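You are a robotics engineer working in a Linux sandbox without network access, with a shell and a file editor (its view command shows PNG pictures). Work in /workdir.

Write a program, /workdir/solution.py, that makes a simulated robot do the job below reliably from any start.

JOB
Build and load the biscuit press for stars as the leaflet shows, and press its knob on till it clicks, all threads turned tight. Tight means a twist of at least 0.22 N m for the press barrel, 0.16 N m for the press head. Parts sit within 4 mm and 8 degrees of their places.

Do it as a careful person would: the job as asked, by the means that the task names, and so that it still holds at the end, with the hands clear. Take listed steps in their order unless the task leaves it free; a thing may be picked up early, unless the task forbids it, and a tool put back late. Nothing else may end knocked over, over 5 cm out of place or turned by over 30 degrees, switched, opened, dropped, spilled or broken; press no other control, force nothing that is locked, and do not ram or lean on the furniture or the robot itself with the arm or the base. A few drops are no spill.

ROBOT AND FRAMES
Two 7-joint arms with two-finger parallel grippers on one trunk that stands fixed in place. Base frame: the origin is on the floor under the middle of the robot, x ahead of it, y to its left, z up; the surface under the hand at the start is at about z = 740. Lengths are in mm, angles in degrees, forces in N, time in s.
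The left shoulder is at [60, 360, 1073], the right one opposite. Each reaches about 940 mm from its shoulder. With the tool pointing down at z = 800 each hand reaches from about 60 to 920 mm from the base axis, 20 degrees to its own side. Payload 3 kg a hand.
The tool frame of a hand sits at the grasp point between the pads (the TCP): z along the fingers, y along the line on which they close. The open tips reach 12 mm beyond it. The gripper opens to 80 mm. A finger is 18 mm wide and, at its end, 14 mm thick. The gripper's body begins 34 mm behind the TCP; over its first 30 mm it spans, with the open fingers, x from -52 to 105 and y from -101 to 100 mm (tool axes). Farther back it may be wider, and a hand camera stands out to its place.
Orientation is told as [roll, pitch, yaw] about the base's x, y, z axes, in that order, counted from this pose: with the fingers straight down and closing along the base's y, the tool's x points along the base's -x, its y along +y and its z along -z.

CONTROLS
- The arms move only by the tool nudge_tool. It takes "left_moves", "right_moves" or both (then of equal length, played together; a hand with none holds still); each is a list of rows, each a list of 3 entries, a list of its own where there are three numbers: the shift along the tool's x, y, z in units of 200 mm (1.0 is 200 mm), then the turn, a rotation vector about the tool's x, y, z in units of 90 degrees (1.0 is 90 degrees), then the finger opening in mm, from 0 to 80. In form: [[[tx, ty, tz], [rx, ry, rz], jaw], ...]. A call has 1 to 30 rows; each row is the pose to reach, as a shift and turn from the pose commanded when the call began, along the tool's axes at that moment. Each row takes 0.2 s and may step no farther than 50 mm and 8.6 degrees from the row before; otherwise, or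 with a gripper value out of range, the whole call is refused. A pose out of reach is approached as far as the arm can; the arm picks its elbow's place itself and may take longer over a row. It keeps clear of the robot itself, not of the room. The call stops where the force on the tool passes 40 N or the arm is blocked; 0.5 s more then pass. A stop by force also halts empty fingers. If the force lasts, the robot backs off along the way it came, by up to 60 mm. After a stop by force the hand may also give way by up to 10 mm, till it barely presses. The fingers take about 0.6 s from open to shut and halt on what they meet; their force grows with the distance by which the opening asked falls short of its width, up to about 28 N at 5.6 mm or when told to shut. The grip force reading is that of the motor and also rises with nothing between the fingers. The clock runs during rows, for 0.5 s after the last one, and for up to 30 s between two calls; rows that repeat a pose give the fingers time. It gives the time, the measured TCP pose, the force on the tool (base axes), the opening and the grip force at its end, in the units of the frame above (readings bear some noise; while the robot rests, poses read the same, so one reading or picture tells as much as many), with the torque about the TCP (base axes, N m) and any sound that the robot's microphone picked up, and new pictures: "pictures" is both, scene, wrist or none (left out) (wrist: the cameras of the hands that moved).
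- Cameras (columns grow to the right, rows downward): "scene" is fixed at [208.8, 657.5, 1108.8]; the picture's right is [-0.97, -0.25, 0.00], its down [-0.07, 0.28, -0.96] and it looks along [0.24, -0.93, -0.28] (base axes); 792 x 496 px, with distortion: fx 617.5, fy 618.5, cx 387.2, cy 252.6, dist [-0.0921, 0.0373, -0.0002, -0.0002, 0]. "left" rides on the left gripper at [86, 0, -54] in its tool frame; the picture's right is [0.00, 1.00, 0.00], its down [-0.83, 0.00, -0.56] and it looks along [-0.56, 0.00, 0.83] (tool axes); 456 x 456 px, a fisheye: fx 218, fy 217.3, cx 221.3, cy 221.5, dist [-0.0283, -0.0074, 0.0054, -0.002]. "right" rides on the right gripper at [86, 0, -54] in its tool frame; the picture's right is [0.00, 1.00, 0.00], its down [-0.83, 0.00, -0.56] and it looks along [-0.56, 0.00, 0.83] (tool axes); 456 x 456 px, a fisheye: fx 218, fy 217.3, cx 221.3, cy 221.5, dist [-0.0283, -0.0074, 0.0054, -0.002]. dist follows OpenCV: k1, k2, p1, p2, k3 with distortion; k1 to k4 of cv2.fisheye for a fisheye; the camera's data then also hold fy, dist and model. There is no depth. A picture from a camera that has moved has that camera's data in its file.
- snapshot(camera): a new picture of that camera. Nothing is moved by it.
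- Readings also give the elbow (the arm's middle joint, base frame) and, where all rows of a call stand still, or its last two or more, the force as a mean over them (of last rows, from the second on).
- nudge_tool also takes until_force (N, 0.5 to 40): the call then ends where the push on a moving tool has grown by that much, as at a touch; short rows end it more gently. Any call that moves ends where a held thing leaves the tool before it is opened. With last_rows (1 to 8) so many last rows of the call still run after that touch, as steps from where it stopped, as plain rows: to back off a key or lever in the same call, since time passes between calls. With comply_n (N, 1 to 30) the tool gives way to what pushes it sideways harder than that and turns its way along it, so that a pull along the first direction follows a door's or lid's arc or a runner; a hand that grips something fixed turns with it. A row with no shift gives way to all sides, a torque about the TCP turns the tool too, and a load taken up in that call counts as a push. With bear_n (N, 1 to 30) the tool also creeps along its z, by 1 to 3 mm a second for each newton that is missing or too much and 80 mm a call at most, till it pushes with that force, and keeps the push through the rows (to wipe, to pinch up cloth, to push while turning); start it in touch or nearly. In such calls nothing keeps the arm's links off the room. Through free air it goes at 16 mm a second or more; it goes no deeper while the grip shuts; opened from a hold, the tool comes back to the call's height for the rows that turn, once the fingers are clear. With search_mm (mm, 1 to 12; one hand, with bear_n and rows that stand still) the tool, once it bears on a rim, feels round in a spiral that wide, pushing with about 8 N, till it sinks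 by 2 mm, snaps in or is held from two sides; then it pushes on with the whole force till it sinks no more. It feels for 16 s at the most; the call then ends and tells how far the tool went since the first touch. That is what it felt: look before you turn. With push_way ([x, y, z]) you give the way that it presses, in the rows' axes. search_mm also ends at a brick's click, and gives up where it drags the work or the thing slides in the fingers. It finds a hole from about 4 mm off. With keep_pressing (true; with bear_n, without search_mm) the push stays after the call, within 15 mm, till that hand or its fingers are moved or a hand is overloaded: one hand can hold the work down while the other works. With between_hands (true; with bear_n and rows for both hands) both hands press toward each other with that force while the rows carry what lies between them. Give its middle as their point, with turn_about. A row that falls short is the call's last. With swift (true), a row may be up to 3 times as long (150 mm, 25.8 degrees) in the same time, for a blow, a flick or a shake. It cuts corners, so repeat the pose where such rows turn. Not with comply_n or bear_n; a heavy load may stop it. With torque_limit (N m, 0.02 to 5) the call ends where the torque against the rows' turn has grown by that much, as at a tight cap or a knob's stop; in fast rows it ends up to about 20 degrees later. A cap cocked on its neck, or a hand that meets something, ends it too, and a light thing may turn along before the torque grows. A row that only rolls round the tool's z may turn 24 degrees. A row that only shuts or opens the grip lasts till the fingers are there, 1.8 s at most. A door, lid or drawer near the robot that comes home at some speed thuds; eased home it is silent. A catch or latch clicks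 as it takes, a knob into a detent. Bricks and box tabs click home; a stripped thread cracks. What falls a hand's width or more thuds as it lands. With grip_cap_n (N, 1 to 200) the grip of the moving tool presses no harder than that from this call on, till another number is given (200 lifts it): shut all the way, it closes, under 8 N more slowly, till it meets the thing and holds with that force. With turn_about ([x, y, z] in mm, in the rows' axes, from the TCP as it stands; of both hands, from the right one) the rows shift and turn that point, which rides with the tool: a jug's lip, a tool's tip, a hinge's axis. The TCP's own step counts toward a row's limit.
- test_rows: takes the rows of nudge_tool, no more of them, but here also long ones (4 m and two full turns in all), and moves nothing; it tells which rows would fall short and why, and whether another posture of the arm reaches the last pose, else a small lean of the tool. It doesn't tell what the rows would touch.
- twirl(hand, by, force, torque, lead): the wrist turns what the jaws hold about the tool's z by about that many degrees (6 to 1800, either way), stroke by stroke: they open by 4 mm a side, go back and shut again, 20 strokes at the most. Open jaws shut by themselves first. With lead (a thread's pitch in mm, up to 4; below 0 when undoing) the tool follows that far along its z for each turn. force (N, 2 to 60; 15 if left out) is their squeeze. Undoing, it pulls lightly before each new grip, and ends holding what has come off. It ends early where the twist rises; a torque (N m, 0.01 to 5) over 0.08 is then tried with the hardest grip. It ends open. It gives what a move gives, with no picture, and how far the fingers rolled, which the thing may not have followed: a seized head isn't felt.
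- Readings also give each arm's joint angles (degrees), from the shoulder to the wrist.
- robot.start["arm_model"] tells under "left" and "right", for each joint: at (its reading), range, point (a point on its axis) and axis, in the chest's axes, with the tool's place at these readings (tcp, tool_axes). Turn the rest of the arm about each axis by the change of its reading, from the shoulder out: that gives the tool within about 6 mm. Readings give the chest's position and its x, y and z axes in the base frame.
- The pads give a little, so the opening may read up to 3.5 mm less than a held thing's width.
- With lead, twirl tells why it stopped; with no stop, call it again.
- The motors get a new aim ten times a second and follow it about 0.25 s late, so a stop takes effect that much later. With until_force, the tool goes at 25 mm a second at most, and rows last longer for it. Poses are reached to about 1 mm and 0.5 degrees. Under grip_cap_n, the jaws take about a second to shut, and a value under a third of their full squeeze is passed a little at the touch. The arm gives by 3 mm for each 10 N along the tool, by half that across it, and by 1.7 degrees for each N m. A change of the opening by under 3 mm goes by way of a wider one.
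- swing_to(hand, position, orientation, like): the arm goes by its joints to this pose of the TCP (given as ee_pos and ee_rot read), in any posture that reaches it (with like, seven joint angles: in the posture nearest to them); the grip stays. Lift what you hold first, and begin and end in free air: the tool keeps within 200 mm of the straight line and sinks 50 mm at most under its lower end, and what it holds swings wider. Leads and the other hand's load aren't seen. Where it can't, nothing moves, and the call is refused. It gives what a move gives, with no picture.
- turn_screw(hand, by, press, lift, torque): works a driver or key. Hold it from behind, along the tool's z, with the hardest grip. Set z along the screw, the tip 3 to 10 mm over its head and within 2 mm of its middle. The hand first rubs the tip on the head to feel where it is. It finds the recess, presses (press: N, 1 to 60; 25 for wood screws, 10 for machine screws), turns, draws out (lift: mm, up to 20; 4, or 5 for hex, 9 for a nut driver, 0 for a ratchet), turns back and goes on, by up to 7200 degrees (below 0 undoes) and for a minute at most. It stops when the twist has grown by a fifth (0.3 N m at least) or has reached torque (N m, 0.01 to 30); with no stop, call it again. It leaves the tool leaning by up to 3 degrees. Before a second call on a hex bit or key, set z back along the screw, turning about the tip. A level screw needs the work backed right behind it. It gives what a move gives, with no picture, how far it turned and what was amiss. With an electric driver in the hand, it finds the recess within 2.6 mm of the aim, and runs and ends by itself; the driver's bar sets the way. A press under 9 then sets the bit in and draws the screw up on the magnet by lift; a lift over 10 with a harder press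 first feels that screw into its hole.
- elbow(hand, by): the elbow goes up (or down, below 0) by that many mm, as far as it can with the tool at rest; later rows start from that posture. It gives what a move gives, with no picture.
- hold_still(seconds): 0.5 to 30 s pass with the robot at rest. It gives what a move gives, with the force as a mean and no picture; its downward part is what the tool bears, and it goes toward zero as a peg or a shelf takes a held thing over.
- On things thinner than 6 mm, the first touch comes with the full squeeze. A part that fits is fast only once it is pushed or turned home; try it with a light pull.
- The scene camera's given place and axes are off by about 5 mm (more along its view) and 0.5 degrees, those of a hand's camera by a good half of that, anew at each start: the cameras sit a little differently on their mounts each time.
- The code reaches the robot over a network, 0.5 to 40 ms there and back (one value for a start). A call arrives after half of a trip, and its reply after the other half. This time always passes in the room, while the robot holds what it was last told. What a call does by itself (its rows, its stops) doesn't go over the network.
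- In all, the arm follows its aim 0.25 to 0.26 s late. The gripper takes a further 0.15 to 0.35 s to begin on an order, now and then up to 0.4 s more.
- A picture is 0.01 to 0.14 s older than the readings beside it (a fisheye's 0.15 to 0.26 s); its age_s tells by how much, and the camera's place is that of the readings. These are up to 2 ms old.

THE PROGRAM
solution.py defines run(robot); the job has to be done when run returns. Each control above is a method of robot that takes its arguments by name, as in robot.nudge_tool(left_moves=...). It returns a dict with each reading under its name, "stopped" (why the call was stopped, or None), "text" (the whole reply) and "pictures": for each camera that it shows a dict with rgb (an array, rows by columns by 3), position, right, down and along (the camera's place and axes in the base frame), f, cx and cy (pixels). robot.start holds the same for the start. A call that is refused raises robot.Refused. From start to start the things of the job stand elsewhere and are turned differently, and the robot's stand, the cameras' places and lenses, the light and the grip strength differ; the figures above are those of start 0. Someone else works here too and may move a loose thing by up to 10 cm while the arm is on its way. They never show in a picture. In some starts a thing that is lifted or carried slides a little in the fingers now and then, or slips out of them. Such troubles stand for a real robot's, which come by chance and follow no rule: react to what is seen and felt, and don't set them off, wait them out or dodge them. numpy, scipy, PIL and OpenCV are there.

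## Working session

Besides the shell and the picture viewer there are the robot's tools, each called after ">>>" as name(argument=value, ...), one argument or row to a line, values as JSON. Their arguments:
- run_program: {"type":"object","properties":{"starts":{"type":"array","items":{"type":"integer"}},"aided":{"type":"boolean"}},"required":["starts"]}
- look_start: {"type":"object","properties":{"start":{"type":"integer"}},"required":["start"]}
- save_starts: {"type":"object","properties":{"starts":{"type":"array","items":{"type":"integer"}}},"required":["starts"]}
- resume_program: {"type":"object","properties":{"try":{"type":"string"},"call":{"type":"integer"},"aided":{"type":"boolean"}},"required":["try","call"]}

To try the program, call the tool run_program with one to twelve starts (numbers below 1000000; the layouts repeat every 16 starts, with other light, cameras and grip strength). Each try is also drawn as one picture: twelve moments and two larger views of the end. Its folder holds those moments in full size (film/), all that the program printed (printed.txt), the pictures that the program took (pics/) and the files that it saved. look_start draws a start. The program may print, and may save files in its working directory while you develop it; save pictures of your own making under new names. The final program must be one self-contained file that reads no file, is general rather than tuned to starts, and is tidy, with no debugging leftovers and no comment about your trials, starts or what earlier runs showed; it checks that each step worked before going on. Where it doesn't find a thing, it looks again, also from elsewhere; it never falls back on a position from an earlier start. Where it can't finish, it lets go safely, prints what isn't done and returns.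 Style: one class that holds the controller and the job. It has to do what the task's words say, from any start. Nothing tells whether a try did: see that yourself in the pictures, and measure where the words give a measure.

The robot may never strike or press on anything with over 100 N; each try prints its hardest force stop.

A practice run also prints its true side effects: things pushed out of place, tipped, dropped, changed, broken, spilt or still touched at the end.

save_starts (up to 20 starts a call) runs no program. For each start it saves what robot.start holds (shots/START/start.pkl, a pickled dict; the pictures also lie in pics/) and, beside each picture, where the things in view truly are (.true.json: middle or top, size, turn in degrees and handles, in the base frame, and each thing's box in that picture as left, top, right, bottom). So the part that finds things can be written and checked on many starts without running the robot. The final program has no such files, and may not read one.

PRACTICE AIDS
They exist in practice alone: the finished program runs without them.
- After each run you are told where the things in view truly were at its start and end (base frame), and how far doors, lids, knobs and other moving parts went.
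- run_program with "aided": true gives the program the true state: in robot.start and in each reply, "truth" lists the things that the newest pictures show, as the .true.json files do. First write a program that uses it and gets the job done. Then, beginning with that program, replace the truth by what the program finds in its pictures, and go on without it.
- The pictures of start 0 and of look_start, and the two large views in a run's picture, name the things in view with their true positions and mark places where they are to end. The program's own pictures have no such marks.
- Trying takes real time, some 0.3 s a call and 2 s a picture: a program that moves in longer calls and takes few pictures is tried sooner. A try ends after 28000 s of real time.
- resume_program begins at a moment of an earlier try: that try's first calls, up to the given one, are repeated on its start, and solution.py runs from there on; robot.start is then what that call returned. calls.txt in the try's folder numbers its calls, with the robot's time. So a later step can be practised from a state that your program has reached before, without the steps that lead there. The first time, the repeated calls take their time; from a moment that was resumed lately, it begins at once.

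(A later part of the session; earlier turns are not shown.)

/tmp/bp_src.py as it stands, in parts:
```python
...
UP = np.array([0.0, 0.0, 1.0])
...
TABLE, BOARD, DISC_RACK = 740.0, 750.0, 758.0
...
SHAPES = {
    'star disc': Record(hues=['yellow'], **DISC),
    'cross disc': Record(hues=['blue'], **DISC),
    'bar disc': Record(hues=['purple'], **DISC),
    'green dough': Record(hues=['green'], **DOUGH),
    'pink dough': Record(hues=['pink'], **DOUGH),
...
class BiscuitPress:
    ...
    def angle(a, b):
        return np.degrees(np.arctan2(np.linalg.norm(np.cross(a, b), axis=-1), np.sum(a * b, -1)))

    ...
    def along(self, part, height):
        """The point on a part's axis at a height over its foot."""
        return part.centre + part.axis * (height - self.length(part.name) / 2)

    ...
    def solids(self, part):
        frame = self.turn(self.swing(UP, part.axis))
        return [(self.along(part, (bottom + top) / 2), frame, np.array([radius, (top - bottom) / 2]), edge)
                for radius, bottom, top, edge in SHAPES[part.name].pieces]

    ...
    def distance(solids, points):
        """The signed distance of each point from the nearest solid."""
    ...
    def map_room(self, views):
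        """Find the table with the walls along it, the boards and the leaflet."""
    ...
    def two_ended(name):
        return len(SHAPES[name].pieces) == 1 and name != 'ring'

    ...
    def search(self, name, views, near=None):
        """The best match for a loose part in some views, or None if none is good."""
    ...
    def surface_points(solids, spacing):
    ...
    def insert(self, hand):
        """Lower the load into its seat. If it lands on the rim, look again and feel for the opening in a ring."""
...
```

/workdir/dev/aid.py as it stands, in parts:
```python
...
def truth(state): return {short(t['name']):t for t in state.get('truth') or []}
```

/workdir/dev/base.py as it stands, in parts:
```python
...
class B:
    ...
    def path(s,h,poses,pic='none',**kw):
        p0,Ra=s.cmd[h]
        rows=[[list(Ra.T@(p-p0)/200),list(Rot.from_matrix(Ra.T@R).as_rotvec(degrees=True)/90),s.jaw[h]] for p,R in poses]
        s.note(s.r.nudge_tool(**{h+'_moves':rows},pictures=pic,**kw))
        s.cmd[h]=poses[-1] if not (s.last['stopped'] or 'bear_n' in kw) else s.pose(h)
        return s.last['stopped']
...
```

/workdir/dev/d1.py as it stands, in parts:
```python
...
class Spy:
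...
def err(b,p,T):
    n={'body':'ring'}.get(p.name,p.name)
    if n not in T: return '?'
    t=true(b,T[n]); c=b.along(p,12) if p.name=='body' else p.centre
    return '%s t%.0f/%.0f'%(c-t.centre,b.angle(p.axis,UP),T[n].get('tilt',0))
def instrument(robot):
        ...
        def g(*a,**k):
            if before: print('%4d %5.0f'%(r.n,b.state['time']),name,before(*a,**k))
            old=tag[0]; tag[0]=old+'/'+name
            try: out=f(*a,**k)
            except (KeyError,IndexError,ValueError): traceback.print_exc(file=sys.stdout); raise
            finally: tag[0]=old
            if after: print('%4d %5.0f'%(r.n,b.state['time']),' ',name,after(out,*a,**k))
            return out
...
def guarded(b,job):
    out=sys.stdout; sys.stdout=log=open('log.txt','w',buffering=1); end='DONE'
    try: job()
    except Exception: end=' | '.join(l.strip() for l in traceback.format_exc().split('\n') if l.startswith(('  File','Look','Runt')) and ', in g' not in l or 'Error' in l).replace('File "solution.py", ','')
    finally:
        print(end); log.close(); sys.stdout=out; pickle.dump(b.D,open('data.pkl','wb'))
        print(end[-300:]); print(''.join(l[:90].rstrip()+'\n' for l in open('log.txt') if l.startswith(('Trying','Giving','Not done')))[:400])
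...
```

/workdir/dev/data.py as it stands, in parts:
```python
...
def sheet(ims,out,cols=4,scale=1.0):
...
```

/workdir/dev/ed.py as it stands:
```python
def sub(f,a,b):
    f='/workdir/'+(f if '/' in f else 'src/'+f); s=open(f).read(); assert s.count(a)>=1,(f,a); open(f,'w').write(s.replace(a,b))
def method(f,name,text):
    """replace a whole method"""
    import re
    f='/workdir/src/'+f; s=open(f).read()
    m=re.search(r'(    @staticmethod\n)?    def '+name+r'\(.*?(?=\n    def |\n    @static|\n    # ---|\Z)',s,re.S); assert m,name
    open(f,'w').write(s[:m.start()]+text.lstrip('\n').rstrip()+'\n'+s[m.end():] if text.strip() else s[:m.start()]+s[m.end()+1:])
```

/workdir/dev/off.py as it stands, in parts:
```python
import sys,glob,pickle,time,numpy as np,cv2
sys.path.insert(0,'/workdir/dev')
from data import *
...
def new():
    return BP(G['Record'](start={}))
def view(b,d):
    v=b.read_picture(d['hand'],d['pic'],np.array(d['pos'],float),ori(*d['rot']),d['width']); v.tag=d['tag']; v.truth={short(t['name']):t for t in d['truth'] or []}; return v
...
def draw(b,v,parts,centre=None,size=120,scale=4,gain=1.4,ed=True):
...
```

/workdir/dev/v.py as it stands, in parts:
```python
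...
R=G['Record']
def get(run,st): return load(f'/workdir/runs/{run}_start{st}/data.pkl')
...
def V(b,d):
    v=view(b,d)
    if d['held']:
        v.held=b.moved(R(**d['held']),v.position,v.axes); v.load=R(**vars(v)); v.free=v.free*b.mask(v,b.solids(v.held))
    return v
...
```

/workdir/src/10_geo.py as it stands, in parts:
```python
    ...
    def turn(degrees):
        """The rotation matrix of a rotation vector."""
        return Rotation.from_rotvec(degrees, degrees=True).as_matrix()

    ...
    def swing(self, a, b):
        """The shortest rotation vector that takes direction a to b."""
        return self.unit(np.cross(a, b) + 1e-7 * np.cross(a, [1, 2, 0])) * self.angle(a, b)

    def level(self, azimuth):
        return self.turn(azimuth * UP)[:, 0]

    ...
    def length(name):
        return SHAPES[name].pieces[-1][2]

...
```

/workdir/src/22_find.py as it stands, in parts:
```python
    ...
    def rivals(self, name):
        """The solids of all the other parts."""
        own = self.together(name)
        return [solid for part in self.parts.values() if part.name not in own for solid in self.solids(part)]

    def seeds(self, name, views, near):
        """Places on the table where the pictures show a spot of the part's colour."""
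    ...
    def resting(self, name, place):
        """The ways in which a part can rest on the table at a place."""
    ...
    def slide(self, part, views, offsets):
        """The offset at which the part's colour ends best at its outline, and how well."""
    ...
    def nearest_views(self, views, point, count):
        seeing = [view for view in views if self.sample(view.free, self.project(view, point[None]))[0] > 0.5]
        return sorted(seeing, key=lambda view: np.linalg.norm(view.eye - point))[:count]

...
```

```bash
cd /workdir; grep -n "" runs/033_start5/log.txt | sed -n '/add HEAD/,$p' | cut -c1-160 | head -60; python3 dev/v.py 033 5 | tr ' ' '\n' | tail -50 | tr '\n' ' '
```

```text
111: 374   686 add HEAD
112: 380   699   locate head [ 625.7 -302.2  760.4] m0.59 [ 0.7  1.8 -0.6] t15/17
113: 380   699   plan_pick right c67 az270 slant60 w80
114: 391   723   grasp right c67 az270 slant60 w80 w56.9
115:   !! 394 stopped in row 3 (right hand): the held thing left the tool; the commanded pose is now the measured one
116:   !! 394 short right 94 55 [ 654.7 -224.   869.5] [3.7, 16.8, 32.9] [10.7, 34.2, 3.1, 97.8, -4.1, 65.2, -16.5] stopped in row 3 (right hand): the held thin
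117:Trying again: the head slipped out of the fingers
118: 396   733 add HEAD
119: 404   744   locate head [ 728.9 -118.1  761.3] m0.39 [0.9 0.9 7.3] t5/177
120: 404   744   plan_pick left c75 az20 slant45 w80
121: 418   782   grasp left c75 az20 slant45 w80 w56.3
122:   !! 420 heard: thud
123:   !! 420 stopped in row 9 (left hand): the held thing left the tool; the commanded pose is now the measured one
124:   !! 420 short left 69 22 [ 675.4 -107.8  904.5] [-0.8, 37.1, -140.6] [46.5, 51.9, -3.2, 68.1, -39.4, 63.0, -76.3] stopped in row 9 (left hand): the held t
125:Trying again: the head slipped out of the fingers
126: 422   789 add HEAD
127: 434   808   locate head [ 743.7 -118.4  760.7] m0.40 [1.7 0.6 7.7] t3/180
128: 434   808   plan_pick right c85 az340 slant45 w80
129:Trying again: the fingers met something on the way to the head
130: 445   834 add HEAD
131: 451   846   locate head [ 743.3 -118.2  760.6] m0.39 [1.3 0.8 7.6] t3/180
132: 451   846   plan_pick left c92 az10 slant45 w80
133: 461   881   grasp left c92 az10 slant45 w80 w57.0
134:       slid [-1.7 -0.4 -0.8] 0.47
135: 465   890   check_load load [-0.9 -0.4  7.9] t0/177
136:       sight body [-1.7  0.4  0. ] 0.49
137: 465   890   hover left c25 az80 slant45 w70 press [-0.9 -1.2  0. ] t0/0
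138: 467   896   lower foot 193.5 aim err [-0.5 -0.2] F[ 0.2  0.4 -0.3] M[-1.  2.  0.]
139: 475   911   lower foot 125.3 aim err [-0.9  0.3] F[ 0.2 -0.3  0.6] M[-2. -1.  1.]
140:       slid [-0.2 -0.3  0.2] 0.52
141: 479   917   check_load load [-0.6 -0.1  7.8] t0/178
142:       sight body [0.1 0.  0. ] 0.48
143: 479   917   hover left c31 az80 slant45 w70 press [-0.8 -1.1  0. ] t0/0
144: 481   923   lower foot 195.6 aim err [0.9 0.7] F[-0.1  0.5 -0.9] M[-1.  0.  3.]
145: 489   938   lower foot 124.7 aim err [ 0.4 -0.2] F[-0.1  0.3  0.1] M[ 1.  0. -1.]
146: 495   943   lower foot 125.0 aim err [ 0.1 -0. ] F[0.2 0.4 0.1] M[ 1.  2. -1.]
147: 502   949   lower foot 124.8 aim err [0.2 0. ] F[-0.4 -0.4  0.1] M[-2. -1. -3.]
148: 509   954   lower foot 124.9 aim err [-0.4 -0.2] F[-0.7  1.   0.9] M[-6.  3. -2.]
149: 516   960   lower foot 124.7 aim err [-0.  -0.2] F[-0.3 -0.1 -0.1] M[ 0.  2. -2.]
150: 522   965   lower foot 124.6 aim err [-0.2  0.2] F[ 0.2  0.7 -0.2] M[1. 1. 2.]
151: 529   970   lower foot 124.7 aim err [0.4 0. ] F[0.3 0.2 1. ] M[-1.  1.  0.]
152:       slid [-0.1  0.3  0.1] 0.55
153: 533   977   check_load load [-0.7 -0.   7.7] t0/178
154:       sight body [-0.2 -0.   0. ] 0.47
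155: 533   977   hover left c32 az80 slant45 w70 press [-1.  -1.2  0. ] t0/0
156: 535   983   lower foot 194.2 aim err [-1.6  0.9] F[0.3 0.4 0.7] M[0. 3. 0.]
157: 543   998   lower foot 124.9 aim err [-0.1 -0.4] F[ 0.4 -1.4 -0.2] M[ 0.  3. -3.]
158: 550  1004   lower foot 124.6 aim err [-0.1  0.4] F[ 0.8 -0.1  0.2] M[2. 2. 3.]
159: 557  1009   lower foot 124.5 aim err [ 0.2 -0.2] F[0.1 0.  0. ] M[1. 3. 2.]
160: 562  1013   lower foot 124.6 aim err [0.7 0.2] F[-0.1 -1.4  0. ] M[2. 1. 0.]
161: 569  1019   lower foot 124.6 aim err [0.2 0. ] F[-0.2  0.   0.2] M[-1.  2. -3.]
162: 573  1022   lower foot 124.3 aim err [0.3 0. ] F[0.1 0.2 1. ] M[ 2.  5. -1.]
163: 580  1028   lower foot 124.3 aim err [ 0.3 -0.2] F[1.4 0.3 0.7] M[-2. -4.  3.]
164: 587  1034   lower foot 124.3 aim err [ 0.7 -0.2] F[0.8 0.  0.5] M[4. 0. 3.]
165: 594  1039   lower foot 124.5 aim err [ 0.4 -0.5] F[ 0.2  1.2 -0.1] M[ 1. -2.  0.]
166: 601  1044   lower foot 124.2 aim err [-0.5  0.3] F[-0.1 -0.5  0.3] M[2. 0. 2.]
167: 608  1050   lower foot 124.4 aim err [ 0.  -0.4] F[0.  0.8 0.2] M[ 4.  2. -1.]
168: 615  1056   lower foot 124.5 aim err [-0.1 -0.4] F[0.5 0.2 1.1] M[ 0.  1. -1.]
169:Trying again: the head does not go in
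170: 617  1059 set_down 
309:inspectL 311:inspectL 313:inspectL 318:locateR 320:locateR 322:graspR 331:check_loadR 335:check_loadR 348:locateL 350:locateL 352:graspL 359:check_loadL 370:inspectL 372:inspectL 374:inspectL 378:locateR 380:locateR 383:graspR 398:locateR 400:locateR 402:locateR 404:locateR 410:graspL 428:locateR 430:locateR 432:locateR 434:locateR 438:graspR 449:locateR 451:locateR 457:graspL 465:check_loadL 479:check_loadL 533:check_loadL 622:check_loadL 630:locateL 632:locateL 635:graspL 648:check_loadL 660:check_loadL 715:check_loadL 799:check_loadL 808:locateL 810:locateL 812:locateL 814:locateL 817:graspL 829:check_loadL 841:check_loadL 891:check_loadL 
```

```bash
cd /workdir; grep -n "" runs/033_start7/log.txt | sed -n '/add PISTON/,$p' | cut -c1-190 | head -60; python3 dev/v.py 033 7 | tr ' ' '\n' | tail -40 | tr '\n' ' '
```

```text
83: 294   525 add PISTON
84: 298   532   locate piston [ 465.5 -479.7  798.5] m0.62 [-1.5 -0.7  0.5] t1/0
85: 298   532   plan_pick right c14 az160 slant15 w34
86: 307   563   grasp right c14 az160 slant15 w34 w10.8
87:   !! 309 heard: thud
88:   !! 309 stopped in row 12 (right hand): the held thing left the tool; the commanded pose is now the measured one
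89:   !! 309 short right 54 6 [ 560.7 -276.7  979.4] [-0.3, 14.7, 2.4] [5.7, 7.2, 3.1, 121.3, 1.1, 66.2, 5.9] stopped in row 12 (right hand): the held thing left the tool; the commanded pose
90:Trying again: the piston slipped out of the fingers
91: 311   571 add PISTON
92: 315   575 survey 
93: 350   635   locate piston [ 391.4 -430.2  765.7] m0.26 [-0.6  1.8  7.7] t100/108
94: 350   635   plan_pick right c75 az180 slant75 w34
95:   !! 352 short right 153 0 [ 346.6 -438.1 1015.9] [4.4, -25.4, 3.0] [-82.0, -98.7, 54.8, 173.8, 82.0, 101.0, -75.5] None
96:   !! 354 short right 205 0 [ 346.5 -437.7 1012.7] [4.4, -24.8, 3.0] [-81.8, -98.5, 55.5, 173.8, 82.1, 100.8, -75.4] None
97:   !! 356 short right 98 0 [ 344.1 -438.8 1015.7] [4.8, -25.3, 3.0] [-82.8, -98.8, 54.5, 173.9, 81.8, 101.9, -76.2] None
98:   !! 358 short right 205 0 [ 345.5 -438.3 1012.8] [4.7, -24.8, 3.0] [-82.6, -98.7, 55.4, 173.8, 82.1, 101.6, -76.0] None
99:Trying again: the right arm fell short
100: 359   656 add PISTON
101: 369   672   locate piston [ 391.2 -430.1  765.4] m0.27 [-0.8  1.9  7.4] t101/108
102: 369   672   plan_pick right c90 az170 slant90 w34
103:Trying again: the fingers met something on the way to the piston
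104: 375   688 add PISTON
105: 383   699   locate piston [ 391.4 -430.6  764.2] m0.28 [-0.6  1.4  6.2] t102/108
106: 383   699   plan_pick right c99 az170 slant90 w24
107:Trying again: the fingers met something on the way to the piston
108: 388   714 add PISTON
109: 404   738   locate piston [ 391.5 -429.9  765.4] m0.25 [-0.5  2.1  7.4] t101/108
110: 404   738   plan_pick right c90 az170 slant90 w34
111:Trying again: the fingers met something on the way to the piston
112: 410   753 add PISTON
113: 438   795   locate piston [ 391.4 -431.   763.5] m0.30 [-1.6  1.   5.5] t104/108
114: 438   795   plan_pick right c103 az170 slant90 w24
115:Trying again: the fingers met something on the way to the piston
116:Not done: put the piston on, put the head on, screw the head tight, put the knob on
117:DONE
340:locateR 342:locateR 344:locateR 346:locateR 348:locateR 350:locateR 363:locateR 365:locateR 367:locateR 369:locateR 371:graspR 377:locateR 379:locateR 381:locateR 383:locateR 385:graspR 390:locateR 392:locateR 394:locateR 396:locateR 398:locateR 400:locateR 402:locateR 404:locateR 406:graspR 412:locateR 414:locateR 416:locateR 418:locateR 420:locateR 422:locateR 424:locateR 426:locateR 428:locateR 430:locateR 432:locateR 434:locateR 436:locateR 438:locateR 440:graspR 
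```

```bash
cd /workdir; python3 dev/v.py 033 5 402:head:110 404:head:110 410:head:110 449:head:110 451:head:110 378:head:110; cp /tmp/o.png /tmp/a.png; python3 dev/v.py 033 7 348:piston:228 350:piston:228 371:piston:228 381:piston:228 383:piston:228 385:piston:228; cp /tmp/o.png /tmp/b.png
```

```text
(no output)
```

View /tmp/a.png

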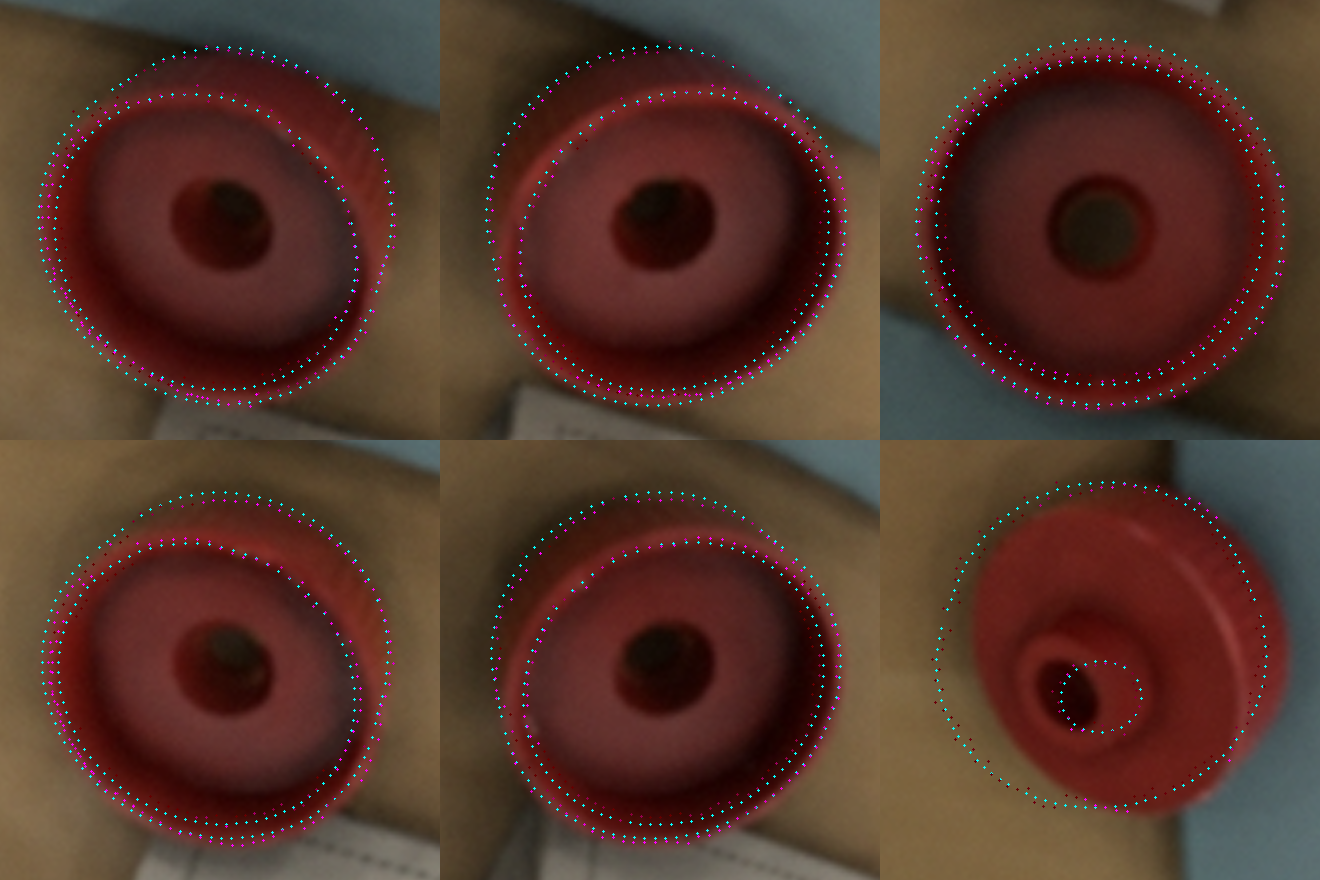

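View /tmp/b.png

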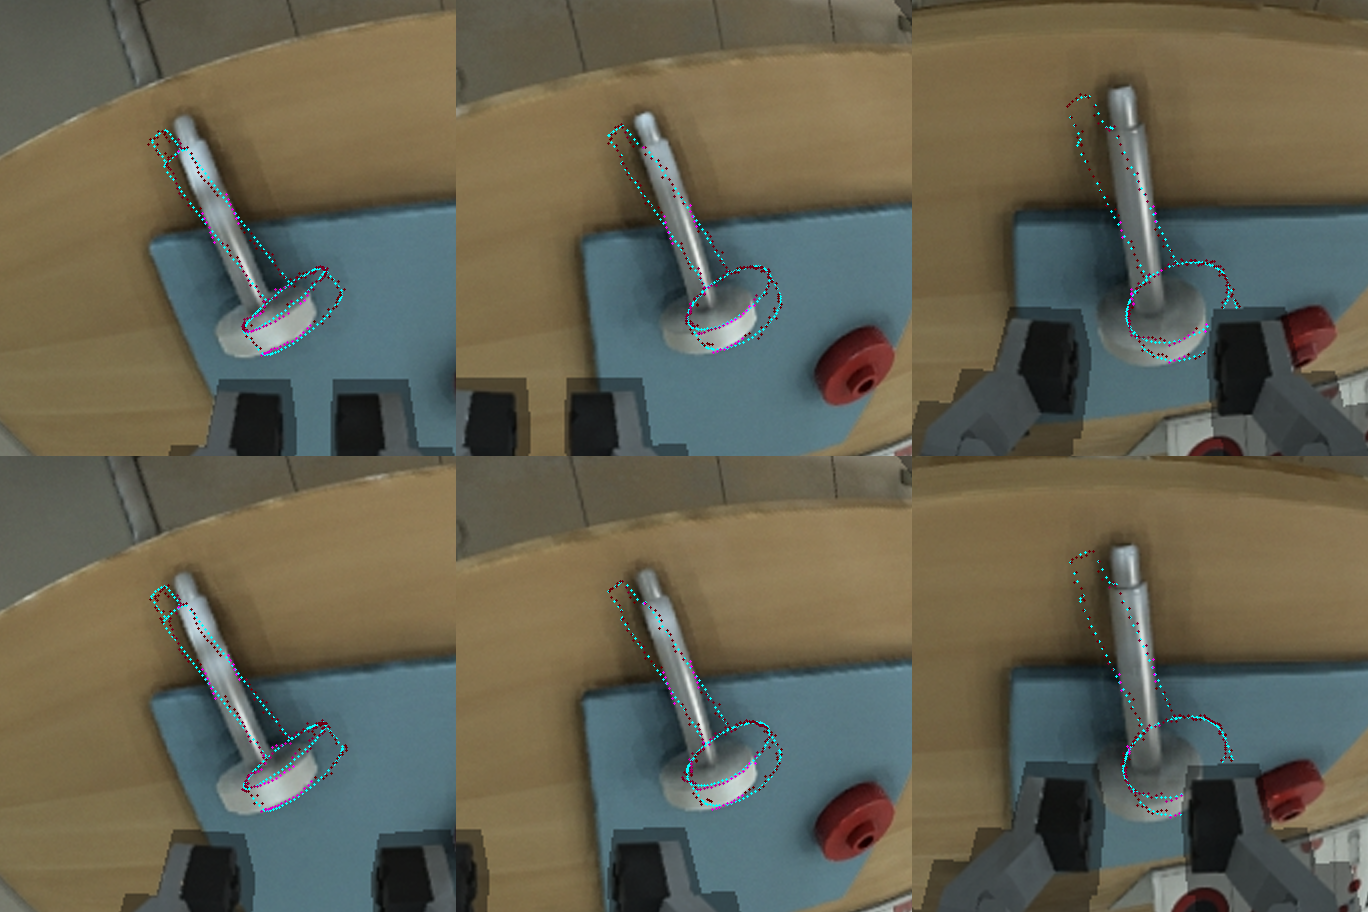

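```bash
cd /workdir; cat > dev/s1.py <<'E'
from v import *
def scene(run,st,n,_c={}):
    if (run,st) not in _c:
        _c.clear(); D=get(run,st); b=new(); b.map_room([view(b,d) for d in D[:8]]); _c[run,st]=D,b
    D,b=_c[run,st]; d=[d for d in D if d['n']==n][0]; b.mount=d['mount']
    b.parts={k:R(**p) for k,p in d['parts'].items()}
    if 'body' in b.parts: b.base='body'
    else: b.base='ring'
    return D,b
if __name__=='__main__':
  for run,st,ns,name in (('033',5,(402,404),'head'),('033',5,(449,451),'head'),('033',7,(348,350),'piston'),('033',7,(381,383),'piston')):
    D,b=scene(run,st,ns[0]); vs=[V(b,d) for d in D if d['n'] in ns]
    f=b.fit
    def fit(parts,*a,**k):
        o=f(parts,*a,**k); g,p=parts[0],o[0]
        print('  guess',g.centre,g.axis*10,'->',p.centre,p.axis*10,'t%.0f m%.2f'%(b.angle(p.axis,UP),p.match),'gap %.1f'%b.distance(b.room,b.surface_points(b.solids(p),5)).min()); return o
    b.fit=fit
    print(name,vs[0].truth[name]['centre'],vs[0].truth[name]['tilt']); t=time.time()
    p=b.search(name,vs,b.parts[name].centre); print(p.centre,p.match,time.time()-t); del b.fit
E
python3 dev/s1.py
```

```text
head [728.0, -119.0, 754.0] 177
  guess [ 728. -118.  756.] [ 2.9 -2.9 -9.1] -> [ 728.5 -117.9  755. ] [ 2.5 -2.  -9.5] t162 m0.25 gap -0.7
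  guess [ 728. -118.  756.] [ 0.   4.1 -9.1] -> [ 728.4 -118.9  755.7] [-0.1  2.9 -9.6] t163 m0.23 gap -0.1
  guess [ 730. -118.  763.] [ 0.  0. 10.] -> [ 728.9 -118.1  761.3] [ 0.8  0.4 10. ] t5 m0.39 gap 0.5
  guess [ 718. -118.  769.] [10. -0.  0.] -> [ 717.7 -119.5  768.9] [10.  -0.2 -0.2] t91 m0.13 gap -0.2
  guess [ 712. -120.  769.] [-10.   0.   0.] -> [ 710.9 -119.6  771. ] [-10.    0.3  -0.6] t93 m0.15 gap 1.8
  guess [ 718. -126.  769.] [-7.1 -7.1 -0. ] -> [ 716.8 -126.3  770.5] [-7.3 -6.8 -0.2] t91 m0.13 gap 0.0
[ 728.9 -118.1  761.3] 0.394031824841352 0.34402036666870117
head [742.0, -119.0, 753.0] 180
  guess [ 742. -118.  756.] [ 2.9 -2.9 -9.1] -> [ 742.6 -117.9  755.6] [ 2.6 -2.4 -9.4] t159 m0.25 gap -0.4
  guess [ 742. -118.  756.] [ 0.   4.1 -9.1] -> [ 742.6 -118.4  755.4] [ 0.4  3.1 -9.5] t162 m0.27 gap -0.4
  guess [ 742. -118.  763.] [ 0.  0. 10.] -> [ 743.3 -118.2  760.6] [ 0.4 -0.4 10. ] t3 m0.47 gap 5.2
  guess [ 732. -126.  769.] [-7.1 -7.1 -0. ] -> [ 730.2 -126.7  772. ] [-7.1 -7.1 -0.2] t91 m0.14 gap 2.9
  guess [ 728. -120.  769.] [-10.   0.   0.] -> [ 727.3 -120.1  770.3] [-10.   -0.1  -0. ] t90 m0.11 gap 1.3
  guess [ 730. -120.  779.] [10. -0.  0.] -> [ 730.3 -119.8  778.2] [10.  -0.1 -0.1] t90 m0.12 gap 9.1
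[ 743.3 -118.2  760.6] 0.38870321118697904 0.35428452491760254
piston [392.0, -432.0, 758.0] 108
  guess [ 394.4 -428.5  764.3] [-9.8  0.  -1.7] -> [ 391.4 -430.2  765.7] [-9.8 -0.7 -1.8] t100 m0.26 gap 1.5
  guess [ 406.7 -435.5  754.3] [-9.8  0.  -1.7] -> [ 406.7 -434.3  757. ] [-9.9 -0.2 -1.2] t97 m0.17 gap -4.8
  guess [ 360.8 -436.   754.3] [ 9.8 -0.  -1.7] -> [ 362.7 -436.4  751.7] [10.   0.1 -0.4] t92 m0.17 gap -7.9
  guess [ 458.9 -450.4  764.3] [ 8.5 -4.9 -1.7] -> [ 456.4 -448.3  765.2] [ 8.5 -4.9 -1.9] t101 m0.10 gap 1.3
  guess [ 466.4 -428.   764.3] [ 9.8 -0.  -1.7] -> [ 468.1 -426.5  767.1] [10.   0.4 -0.8] t95 m0.10 gap -0.8
  guess [ 444.  -424.3  798.5] [ 0.  0. 10.] -> [ 439.4 -424.6  804.8] [ 0.2 -0.2 10. ] t2 m0.17 gap 5.7
[ 391.4 -430.2  765.7] 0.2579393802138887 1.017775058746338
piston [392.0, -432.0, 758.0] 108
  guess [ 394.4 -428.5  764.3] [-9.8  0.  -1.7] -> [ 391.4 -430.6  764.2] [-9.7 -0.9 -2.1] t102 m0.28 gap 1.4
  guess [ 357.1 -436.   754.3] [ 9.8 -0.  -1.7] -> [ 358.9 -437.   754.1] [ 9.9  0.6 -1.5] t98 m0.15 gap -5.0
  guess [ 459.2 -450.4  764.3] [ 8.5 -4.9 -1.7] -> [ 456.3 -447.6  765. ] [ 8.6 -4.7 -2. ] t102 m0.11 gap 1.4
  guess [ 410.7 -435.5  754.3] [-9.8  0.  -1.7] -> [ 406.8 -433.5  757.5] [-9.9 -0.4 -1.7] t100 m0.19 gap -5.0
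  guess [ 466.7 -428.   764.3] [ 9.8 -0.  -1.7] -> [ 468.5 -425.6  767.7] [10.   0.5 -0.7] t94 m0.11 gap -0.6
  guess [ 398.1 -432.3  764.3] [ 9.5  2.5 -1.7] -> [ 395.8 -432.9  764.6] [ 9.5  2.  -2.3] t103 m0.13 gap -0.3
[ 391.4 -430.6  764.2] 0.277990813806564 1.0374763011932373
```

```bash
cd /workdir; cat > dev/s2.py <<'E'
"""evaluate search on all locate pairs:  s2.py pattern [all]"""
from s1 import *
import os,re
def pairs(pats,odd=True):
    for pat in pats:
      for f in sorted(glob.glob(f'/workdir/runs/{pat}/data.pkl')):
        run,st=f.split('/')[-2].split('_start'); log=open(f.replace('data.pkl','log.txt')).read()
        for m in re.finditer(r'^ *(\d+) +\d+   locate ([a-z ]+) \[.*m(\d\.\d+) .* t(\d+)/(\d+)',log,re.M):
            n,name=int(m[1]),m[2]
            if odd and float(m[3])>0.55 and int(m[5])<3: continue
            yield run,st,n,name,float(m[3])
if __name__=='__main__':
    T=0
    for run,st,n,name,m in pairs(sys.argv[1].split(','),len(sys.argv)<3):
        D,b=scene(run,st,n); k=[d['n'] for d in D].index(n); vs=[V(b,d) for d in D[k-1:k+1]]
        tr=vs[1].truth.get({'body':'ring'}.get(name,name))
        if not tr or name not in b.parts: continue
        t=time.time(); p=b.search(name,vs,b.parts[name].centre); t=time.time()-t; T+=t
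        if not p: print(run,st,n,name,'NONE'); continue
        e=(b.along(p,12) if name=='body' else p.centre)-tr['centre']; a=b.angle(p.axis,UP); dt=abs(a-tr['tilt'])
        if b.two_ended(name) : dt=min(dt,abs(180-a-tr['tilt']))
        print(run,st,n,name,'old %.2f new %.2f'%(m,p.match),e,'t%.0f/%.0f'%(a,tr['tilt']),'%.1fs'%t,'BAD'*int(np.linalg.norm(e)>3.5 or dt>6))
    print(T)
E
time python3 dev/s2.py '028*,033*' > /tmp/s2_old.txt; cat /tmp/s2_old.txt
```

```text
028 1 95 barrel old 0.45 new 0.45 [ 1.2 -1.  -0.3] t1/0 0.7s 
028 1 264 pink dough old 0.78 new 0.77 [ 0.6  0.4 -0.2] t90/90 0.1s 
028 1 297 piston old 0.53 new 0.53 [ 0.6 -1.6  0.9] t1/0 0.7s 
028 1 330 head old 0.68 new 0.68 [ 1.  -0.9 -0.5] t12/12 0.3s 
028 2 90 star disc old 0.59 new 0.60 [-1.3  0.6 -0.1] t1/180 0.1s 
028 2 123 barrel old 0.69 new 0.69 [ 0.4  1.6 -0.2] t91/90 0.3s 
028 2 152 barrel old 0.47 new 0.47 [-0.7  2.1 -1.2] t95/96 0.2s 
028 2 185 barrel old 0.57 new 0.57 [-1.1  2.  -0.4] t89/90 0.5s 
028 2 351 green dough old 0.77 new 0.77 [-0.3 -0.6 -1.3] t90/90 0.1s 
028 2 615 knob old 0.52 new 0.51 [-0.2  0.9 -0.6] t6/0 0.4s 
028 20 95 barrel old 0.56 new 0.57 [ 0.7 -1.8  0.1] t90/90 0.3s 
028 20 532 knob old 0.55 new 0.55 [ 0.6 -0.1 -0.4] t1/0 0.2s 
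028 25 94 barrel old 0.58 new 0.58 [-0.7  0.7 -1.3] t90/90 0.5s 
028 5 91 barrel old 0.37 new 0.37 [ 1.5  1.6 -0.7] t1/0 0.8s 
028 5 202 ring NONE
028 5 242 ring old 0.44 new 0.44 [1.1 1.3 1.9] t4/0 0.2s 
028 5 250 ring old 0.45 new 0.45 [0.9 1.1 2.7] t3/0 0.2s 
028 5 258 ring old 0.42 new 0.42 [0.9 1.2 2.4] t4/0 0.2s 
028 5 267 ring old 0.44 new 0.44 [0.9 1.1 2.2] t3/0 0.2s 
028 5 275 ring old 0.42 new 0.42 [0.9 1.4 2.4] t4/0 0.2s 
028 5 283 ring old 0.42 new 0.42 [2.4 2.4 6.6] t15/0 0.2s BAD
028 5 292 ring old 0.46 new 0.46 [1.  1.1 2.3] t4/0 0.2s 
028 5 300 ring old 0.42 new 0.42 [0.9 1.1 2.5] t3/0 0.2s 
028 5 308 ring old 0.42 new 0.42 [1.  1.3 2. ] t4/0 0.2s 
028 5 317 ring old 0.43 new 0.43 [1.  1.3 2.5] t4/0 0.1s 
028 5 325 ring old 0.42 new 0.42 [0.8 1.2 2.3] t3/0 0.2s 
028 5 333 ring old 0.44 new 0.44 [0.8 1.  2.4] t3/0 0.2s 
028 7 512 knob old 0.35 new 0.35 [-1.2 -0.6  1.2] t74/70 0.3s 
028 7 558 knob old 0.44 new 0.44 [-1.1 -0.2 -0.4] t70/69 0.2s 
028 8 181 ring old 0.54 new 0.55 [0.9 0.9 0.6] t1/0 0.2s 
028 8 189 ring old 0.55 new 0.54 [0.8 1.  0.7] t1/0 0.2s 
028 8 198 ring old 0.54 new 0.54 [1.  0.9 0.4] t2/0 0.2s 
028 8 206 ring old 0.44 new 0.44 [2.4 2.  3.4] t11/0 0.2s BAD
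028 8 231 ring old 0.51 new 0.51 [-0.3  0.5  2.8] t1/0 0.2s 
028 8 342 green dough old 0.78 new 0.78 [ 1.   1.6 -0. ] t90/90 0.1s 
028 8 414 piston old 0.55 new 0.55 [ 0.8  1.2 -0.6] t0/0 0.8s 
028 8 448 head old 0.78 new 0.79 [ 1.6  1.5 -0.6] t12/13 0.3s 
028 9 93 barrel old 0.55 new 0.56 [ 1.1  0.8 -0.2] t90/90 0.5s 
033 11 283 pink dough old 0.79 new 0.79 [ 0.8  0.7 -1.2] t18/18 0.1s 
033 11 500 knob old 0.38 new 0.38 [ 0.8 -1.3  0.2] t2/0 0.2s 
033 12 100 barrel old 0.61 new 0.61 [ 1.8 -0.4 -0.5] t91/90 0.4s 
033 12 249 green dough old 0.81 new 0.81 [-0.4  0.8 -0.4] t90/90 0.1s 
033 12 493 knob old 0.47 new 0.47 [ 0.1  1.2 -0.6] t1/0 0.2s 
033 13 95 barrel old 0.46 new 0.46 [ 0.8  2.  -1.5] t0/0 0.6s 
033 14 89 star disc old 0.49 new 0.49 [-0.9  0.6  0.8] t3/0 0.1s 
033 14 129 barrel old 0.51 new 0.51 [ 0.7  1.2 -2.4] t0/0 0.4s 
033 14 512 knob old 0.42 new 0.42 [ 1.4  1.1 -1.6] t1/0 0.3s 
033 15 476 knob old 0.52 new 0.52 [-0.3  1.9 -0.4] t0/0 0.4s 
033 4 97 barrel old 0.55 new 0.55 [-1.  -0.1 -1. ] t90/90 0.4s 
033 4 318 piston old 0.54 new 0.54 [-2.  -1.2  0.6] t1/0 1.1s 
033 5 91 barrel old 0.38 new 0.38 [ 1.5  1.5 -0.6] t1/0 0.7s 
033 5 281 pink dough old 0.74 new 0.74 [-0.6  0.6 -1.1] t91/90 0.1s 
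033 5 320 piston old 0.51 new 0.51 [0.3 0.8 1.3] t1/0 1.3s 
033 5 350 piston old 0.54 new 0.54 [-0.7  0.1  0.8] t1/0 0.7s 
033 5 380 head old 0.59 new 0.59 [ 0.7  1.8 -0.6] t15/17 0.2s 
033 5 404 head old 0.39 new 0.39 [0.9 0.9 7.3] t5/177 0.2s BAD
033 5 434 head old 0.40 new 0.40 [1.7 0.6 7.7] t3/180 0.2s BAD
033 5 451 head old 0.39 new 0.39 [1.3 0.8 7.6] t3/180 0.2s BAD
033 5 814 head old 0.45 new 0.45 [-0.6  0.1  7.7] t2/180 0.3s BAD
033 7 350 piston old 0.26 new 0.26 [-0.6  1.8  7.7] t100/108 1.1s BAD
033 7 369 piston old 0.27 new 0.27 [-0.8  1.9  7.4] t101/108 1.0s BAD
033 7 383 piston old 0.28 new 0.28 [-0.6  1.4  6.2] t102/108 1.0s BAD
033 7 404 piston old 0.25 new 0.25 [-0.5  2.1  7.4] t101/108 1.0s BAD
033 7 438 piston old 0.30 new 0.30 [-1.6  1.   5.5] t104/108 1.0s BAD
033 8 253 green dough old 0.77 new 0.77 [0.8 1.3 1. ] t88/90 0.1s 
033 8 362 head old 0.75 new 0.75 [1.5 1.7 0.1] t12/13 0.3s 
033 9 95 barrel old 0.57 new 0.57 [ 1.   1.2 -0.6] t89/90 0.4s 
033 9 327 piston old 0.37 new 0.37 [ 0.5  0.2 -3.1] t98/94 1.5s 
26.223315000534058
real	1m3.482s
user	1m12.926s
sys	0m2.848s
```

```bash
cd /workdir; cat > /tmp/e.py <<'E'
import sys; sys.path.insert(0,'/workdir/dev')
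from ed import *
method('22_find.py','search','''
    def weigh(self, guess, views):
        """Fit a guess to some views. Its match counts less if it floats or is sunk into something."""
        part = self.fit([guess], views, (10, 10, 5), 10, reaches=(4, 3, 2, 2))[0]
        gap = self.distance(self.room, self.surface_points(self.solids(part), 5)).min()
        part.match *= 0.5 + 0.5 * np.exp(-(gap / 8) ** 2) if gap < 0 or 'disc' not in part.name else 1
        return part

    def refine(self, part, views):
        """Tip a part this way and that as long as it matches better, since it may lean on something."""
        nearby = np.array(list(product(np.arange(-6.0, 7, 2), repeat=3)))
        for _ in range(4):
            axes = self.turn(9 * self.level(np.arange(0, 360, 60))) @ UP @ self.turn(self.swing(UP, part.axis)).T
            tipped = sorted((self.slide(self.part(part.name, part.centre, axis), views, nearby)
                             for axis in [part.axis, *axes]), key=lambda entry: -entry[0])
            best = max((self.weigh(guess, views) for _, guess in tipped[:3]), key=lambda fitted: fitted.match)
            if best.match < part.match + 0.04:
                break
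            part = best
        return part

    def search(self, name, views, near=None):
        """The best match for a loose part in some views, or None if none is good."""
        span = np.arange(-1, 1.01, 0.1) * max(20, self.length(name) / 2.6)
        grounds = np.array([TABLE, BOARD, DISC_RACK][:2 + ('disc' in name)])
        offsets, guesses = np.array(list(product(span, span, grounds - TABLE))), []
        for place in self.seeds(name, views, near):
            seeing = self.nearest_views(views, np.array([*place, TABLE + 20]), 4)
            if len(seeing) > 1:
                guesses += [self.slide(part, seeing, offsets) + (seeing,) for part in self.resting(name, place)]
        found, taken = [], self.rivals(name) + self.leaflet
        for _, guess, seeing in sorted(guesses, key=lambda entry: -entry[0]):
            if len(found) < 10 and self.distance(taken, guess.centre) > 8 and all(
                    np.linalg.norm(guess.centre - old.centre) > 12 or self.angle(guess.axis, old.axis) > 20
                    for _, _, old in found):
                found.append((self.weigh(guess, seeing), seeing, guess))
        found = sorted(found, key=lambda entry: -entry[0].match)[:3]
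        parts = [self.refine(part, seeing) if found[0][0].match < 0.55 else part for part, seeing, _ in found]
        return max((part for part in parts if part.match > 0.24), key=lambda part: part.match, default=None)
''')
sub('10_geo.py',"        return self.turn(azimuth * UP)[:, 0]","        return self.turn(np.multiply.outer(azimuth, UP))[..., 0]")
E
python3 /tmp/e.py; time python3 dev/s2.py '028*,033*' > /tmp/s2_new.txt; diff <(cut -d' ' -f1-20 /tmp/s2_old.txt | sed 's/ [0-9.]*s / /') <(sed 's/ [0-9.]*s / /' /tmp/s2_new.txt) | grep '^>'; grep -c BAD /tmp/s2_new.txt
```

```text
> 028 2 152 barrel old 0.47 new 0.48 [-0.6  1.9 -0.8] t84/96 
> 028 8 206 ring old 0.44 new 0.54 [1.3 1.1 0.2] t2/0 
> 033 4 97 barrel old 0.55 new 0.55 [-1.  -0.1 -0.9] t90/90 
> 033 5 434 head old 0.40 new 0.41 [ 1.7  0.8 -1.1] t180/180 
> 033 7 350 piston old 0.26 new 0.51 [-0.4 -1.   1.2] t108/108 
> 033 7 369 piston old 0.27 new 0.53 [-0.6 -0.8  1.2] t108/108 
> 033 7 383 piston old 0.28 new 0.51 [-0.1 -0.8  1.2] t108/108 
> 033 7 404 piston old 0.25 new 0.51 [-0.4 -0.5  1.5] t108/108 
> 033 7 438 piston old 0.30 new 0.52 [-1.1 -0.7  1.4] t108/108 
> 033 9 327 piston old 0.37 new 0.45 [ 0.3 -0.3 -0.4] t95/94 
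> 40.42130494117737
4
real	1m12.939s
user	1m22.442s
sys	0m2.622s
```

```bash
cd /workdir; grep BAD /tmp/s2_new.txt; cat > /tmp/t.py <<'E'
import sys; sys.path.insert(0,'/workdir/dev')
from s1 import *
ims=[]
for run,st,ns,name in (('033',5,(402,404),'head'),('033',5,(449,451),'head'),('033',5,(812,814),'head'),('033',5,(378,380),'head')):
    D,b=scene(run,st,ns[0]); vs=[V(b,d) for d in D if d['n'] in ns]
    tr=vs[0].truth[name]; c=np.array(tr['centre']); print(tr['centre'],tr['tilt'])
    up=tr['tilt']<90
    for g in (b.part(name,c+[0,0,8*(not up)],UP),b.part(name,c-[0,0,8*up],-UP)):
        p=b.refine(b.weigh(g,vs),vs); print('  ',p.centre-c,'%.0f m%.2f'%(b.angle(p.axis,UP),p.match))
        if ns[0] in (402,449): ims+=[draw(b,v,[p],size=110,scale=4) for v in vs[:1]]
sheet(ims,'/tmp/o.png',2)
E
python3 /tmp/t.py
```

```text
028 5 283 ring old 0.42 new 0.42 [2.4 2.4 6.6] t15/0 0.4s BAD
033 5 404 head old 0.39 new 0.39 [0.9 0.9 7.3] t5/177 0.6s BAD
033 5 451 head old 0.39 new 0.39 [1.3 0.8 7.6] t3/180 0.6s BAD
033 5 814 head old 0.45 new 0.45 [-0.6  0.1  7.7] t2/180 0.6s BAD
[728.0, -119.0, 754.0] 177
   [1.  0.7 6.9] 4 m0.40
   [0.8 0.9 0.5] 179 m0.31
[742.0, -119.0, 753.0] 180
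   [1.4 0.8 7.6] 3 m0.41
   [ 1.6  1.1 -1.4] 179 m0.38
[407.0, 121.0, 753.0] 180
   [-0.6  0.1  7.7] 2 m0.44
   [-0.7 -0.1 -0.7] 178 m0.45
[625.0, -304.0, 761.0] 17
   [ 0.4  1.6 -0.5] 17 m0.67
   [ 0.4  3.9 -8.4] 163 m0.35
```

View /tmp/o.png

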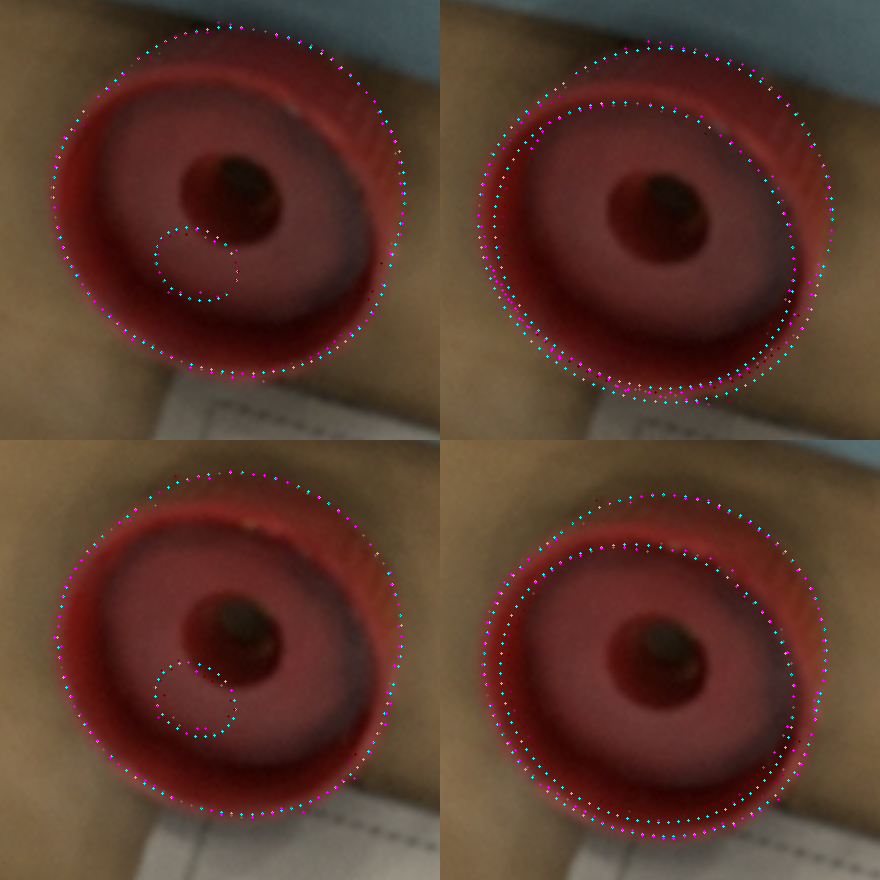

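```bash
cd /workdir; cat > /tmp/t.py <<'E'
import sys; sys.path.insert(0,'/workdir/dev')
from s1 import *
S=[]
for run,st,ns,name in (('033',5,(402,404),'head'),('033',5,(449,451),'head'),('033',5,(812,814),'head')):
    D,b=scene(run,st,ns[0]); vs=[V(b,d) for d in D if d['n'] in ns]
    c=np.array(vs[0].truth[name]['centre']); SHAPES['head'].rims=[(6.7,26,1)]
    p=b.weigh(b.part(name,c,-UP),vs); S.append((vs,p)); print(p.centre-c,p.match)
for h in (8,10,11,12,13,14,15,16):
    row=[]
    for r in (7,7.5,8,8.5,9,9.5,10,24,24.5,25,25.5,26,26.5):
        SHAPES['head'].rims=[(r,h,-1)]
        row.append(np.mean([b.fit([p],vs,.3,.3,reaches=(2,))[0].match for vs,p in S]))
    print(h,np.array(row)*100)
E
python3 /tmp/t.py
```

```text
[ 0.5  0.6 -1.1] 0.42339506989129133
[ 1.4  1.  -1.1] 0.5202069747575045
[-0.8 -0.  -0.4] 0.7049406148428822
8 [50.5 50.1 49.  48.7 48.1 47.6 48.1 44.8 42.9 40.5 39.6 39.3 38.4]
10 [46.6 48.6 51.6 53.7 54.5 52.4 49.2 44.7 47.4 48.7 43.9 38.3 35.7]
11 [47.1 47.  48.  52.8 58.4 56.2 48.6 42.  45.7 49.8 48.8 43.3 37. ]
12 [47.9 47.1 47.8 50.7 56.7 57.6 50.9 40.9 42.2 45.4 49.  47.9 42.1]
13 [48.7 48.7 48.7 49.3 51.5 53.8 52.1 41.5 41.1 41.1 44.4 47.5 45.8]
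14 [50.3 50.1 48.5 47.8 49.  49.6 49.7 42.6 41.3 40.6 41.1 43.2 44.2]
15 [51.9 49.9 47.8 47.9 47.7 46.9 47.1 42.4 41.4 40.1 40.9 41.4 41.1]
16 [51.6 48.9 47.8 47.8 47.1 46.1 45.6 42.4 41.2 41.  40.9 40.8 40.1]
```

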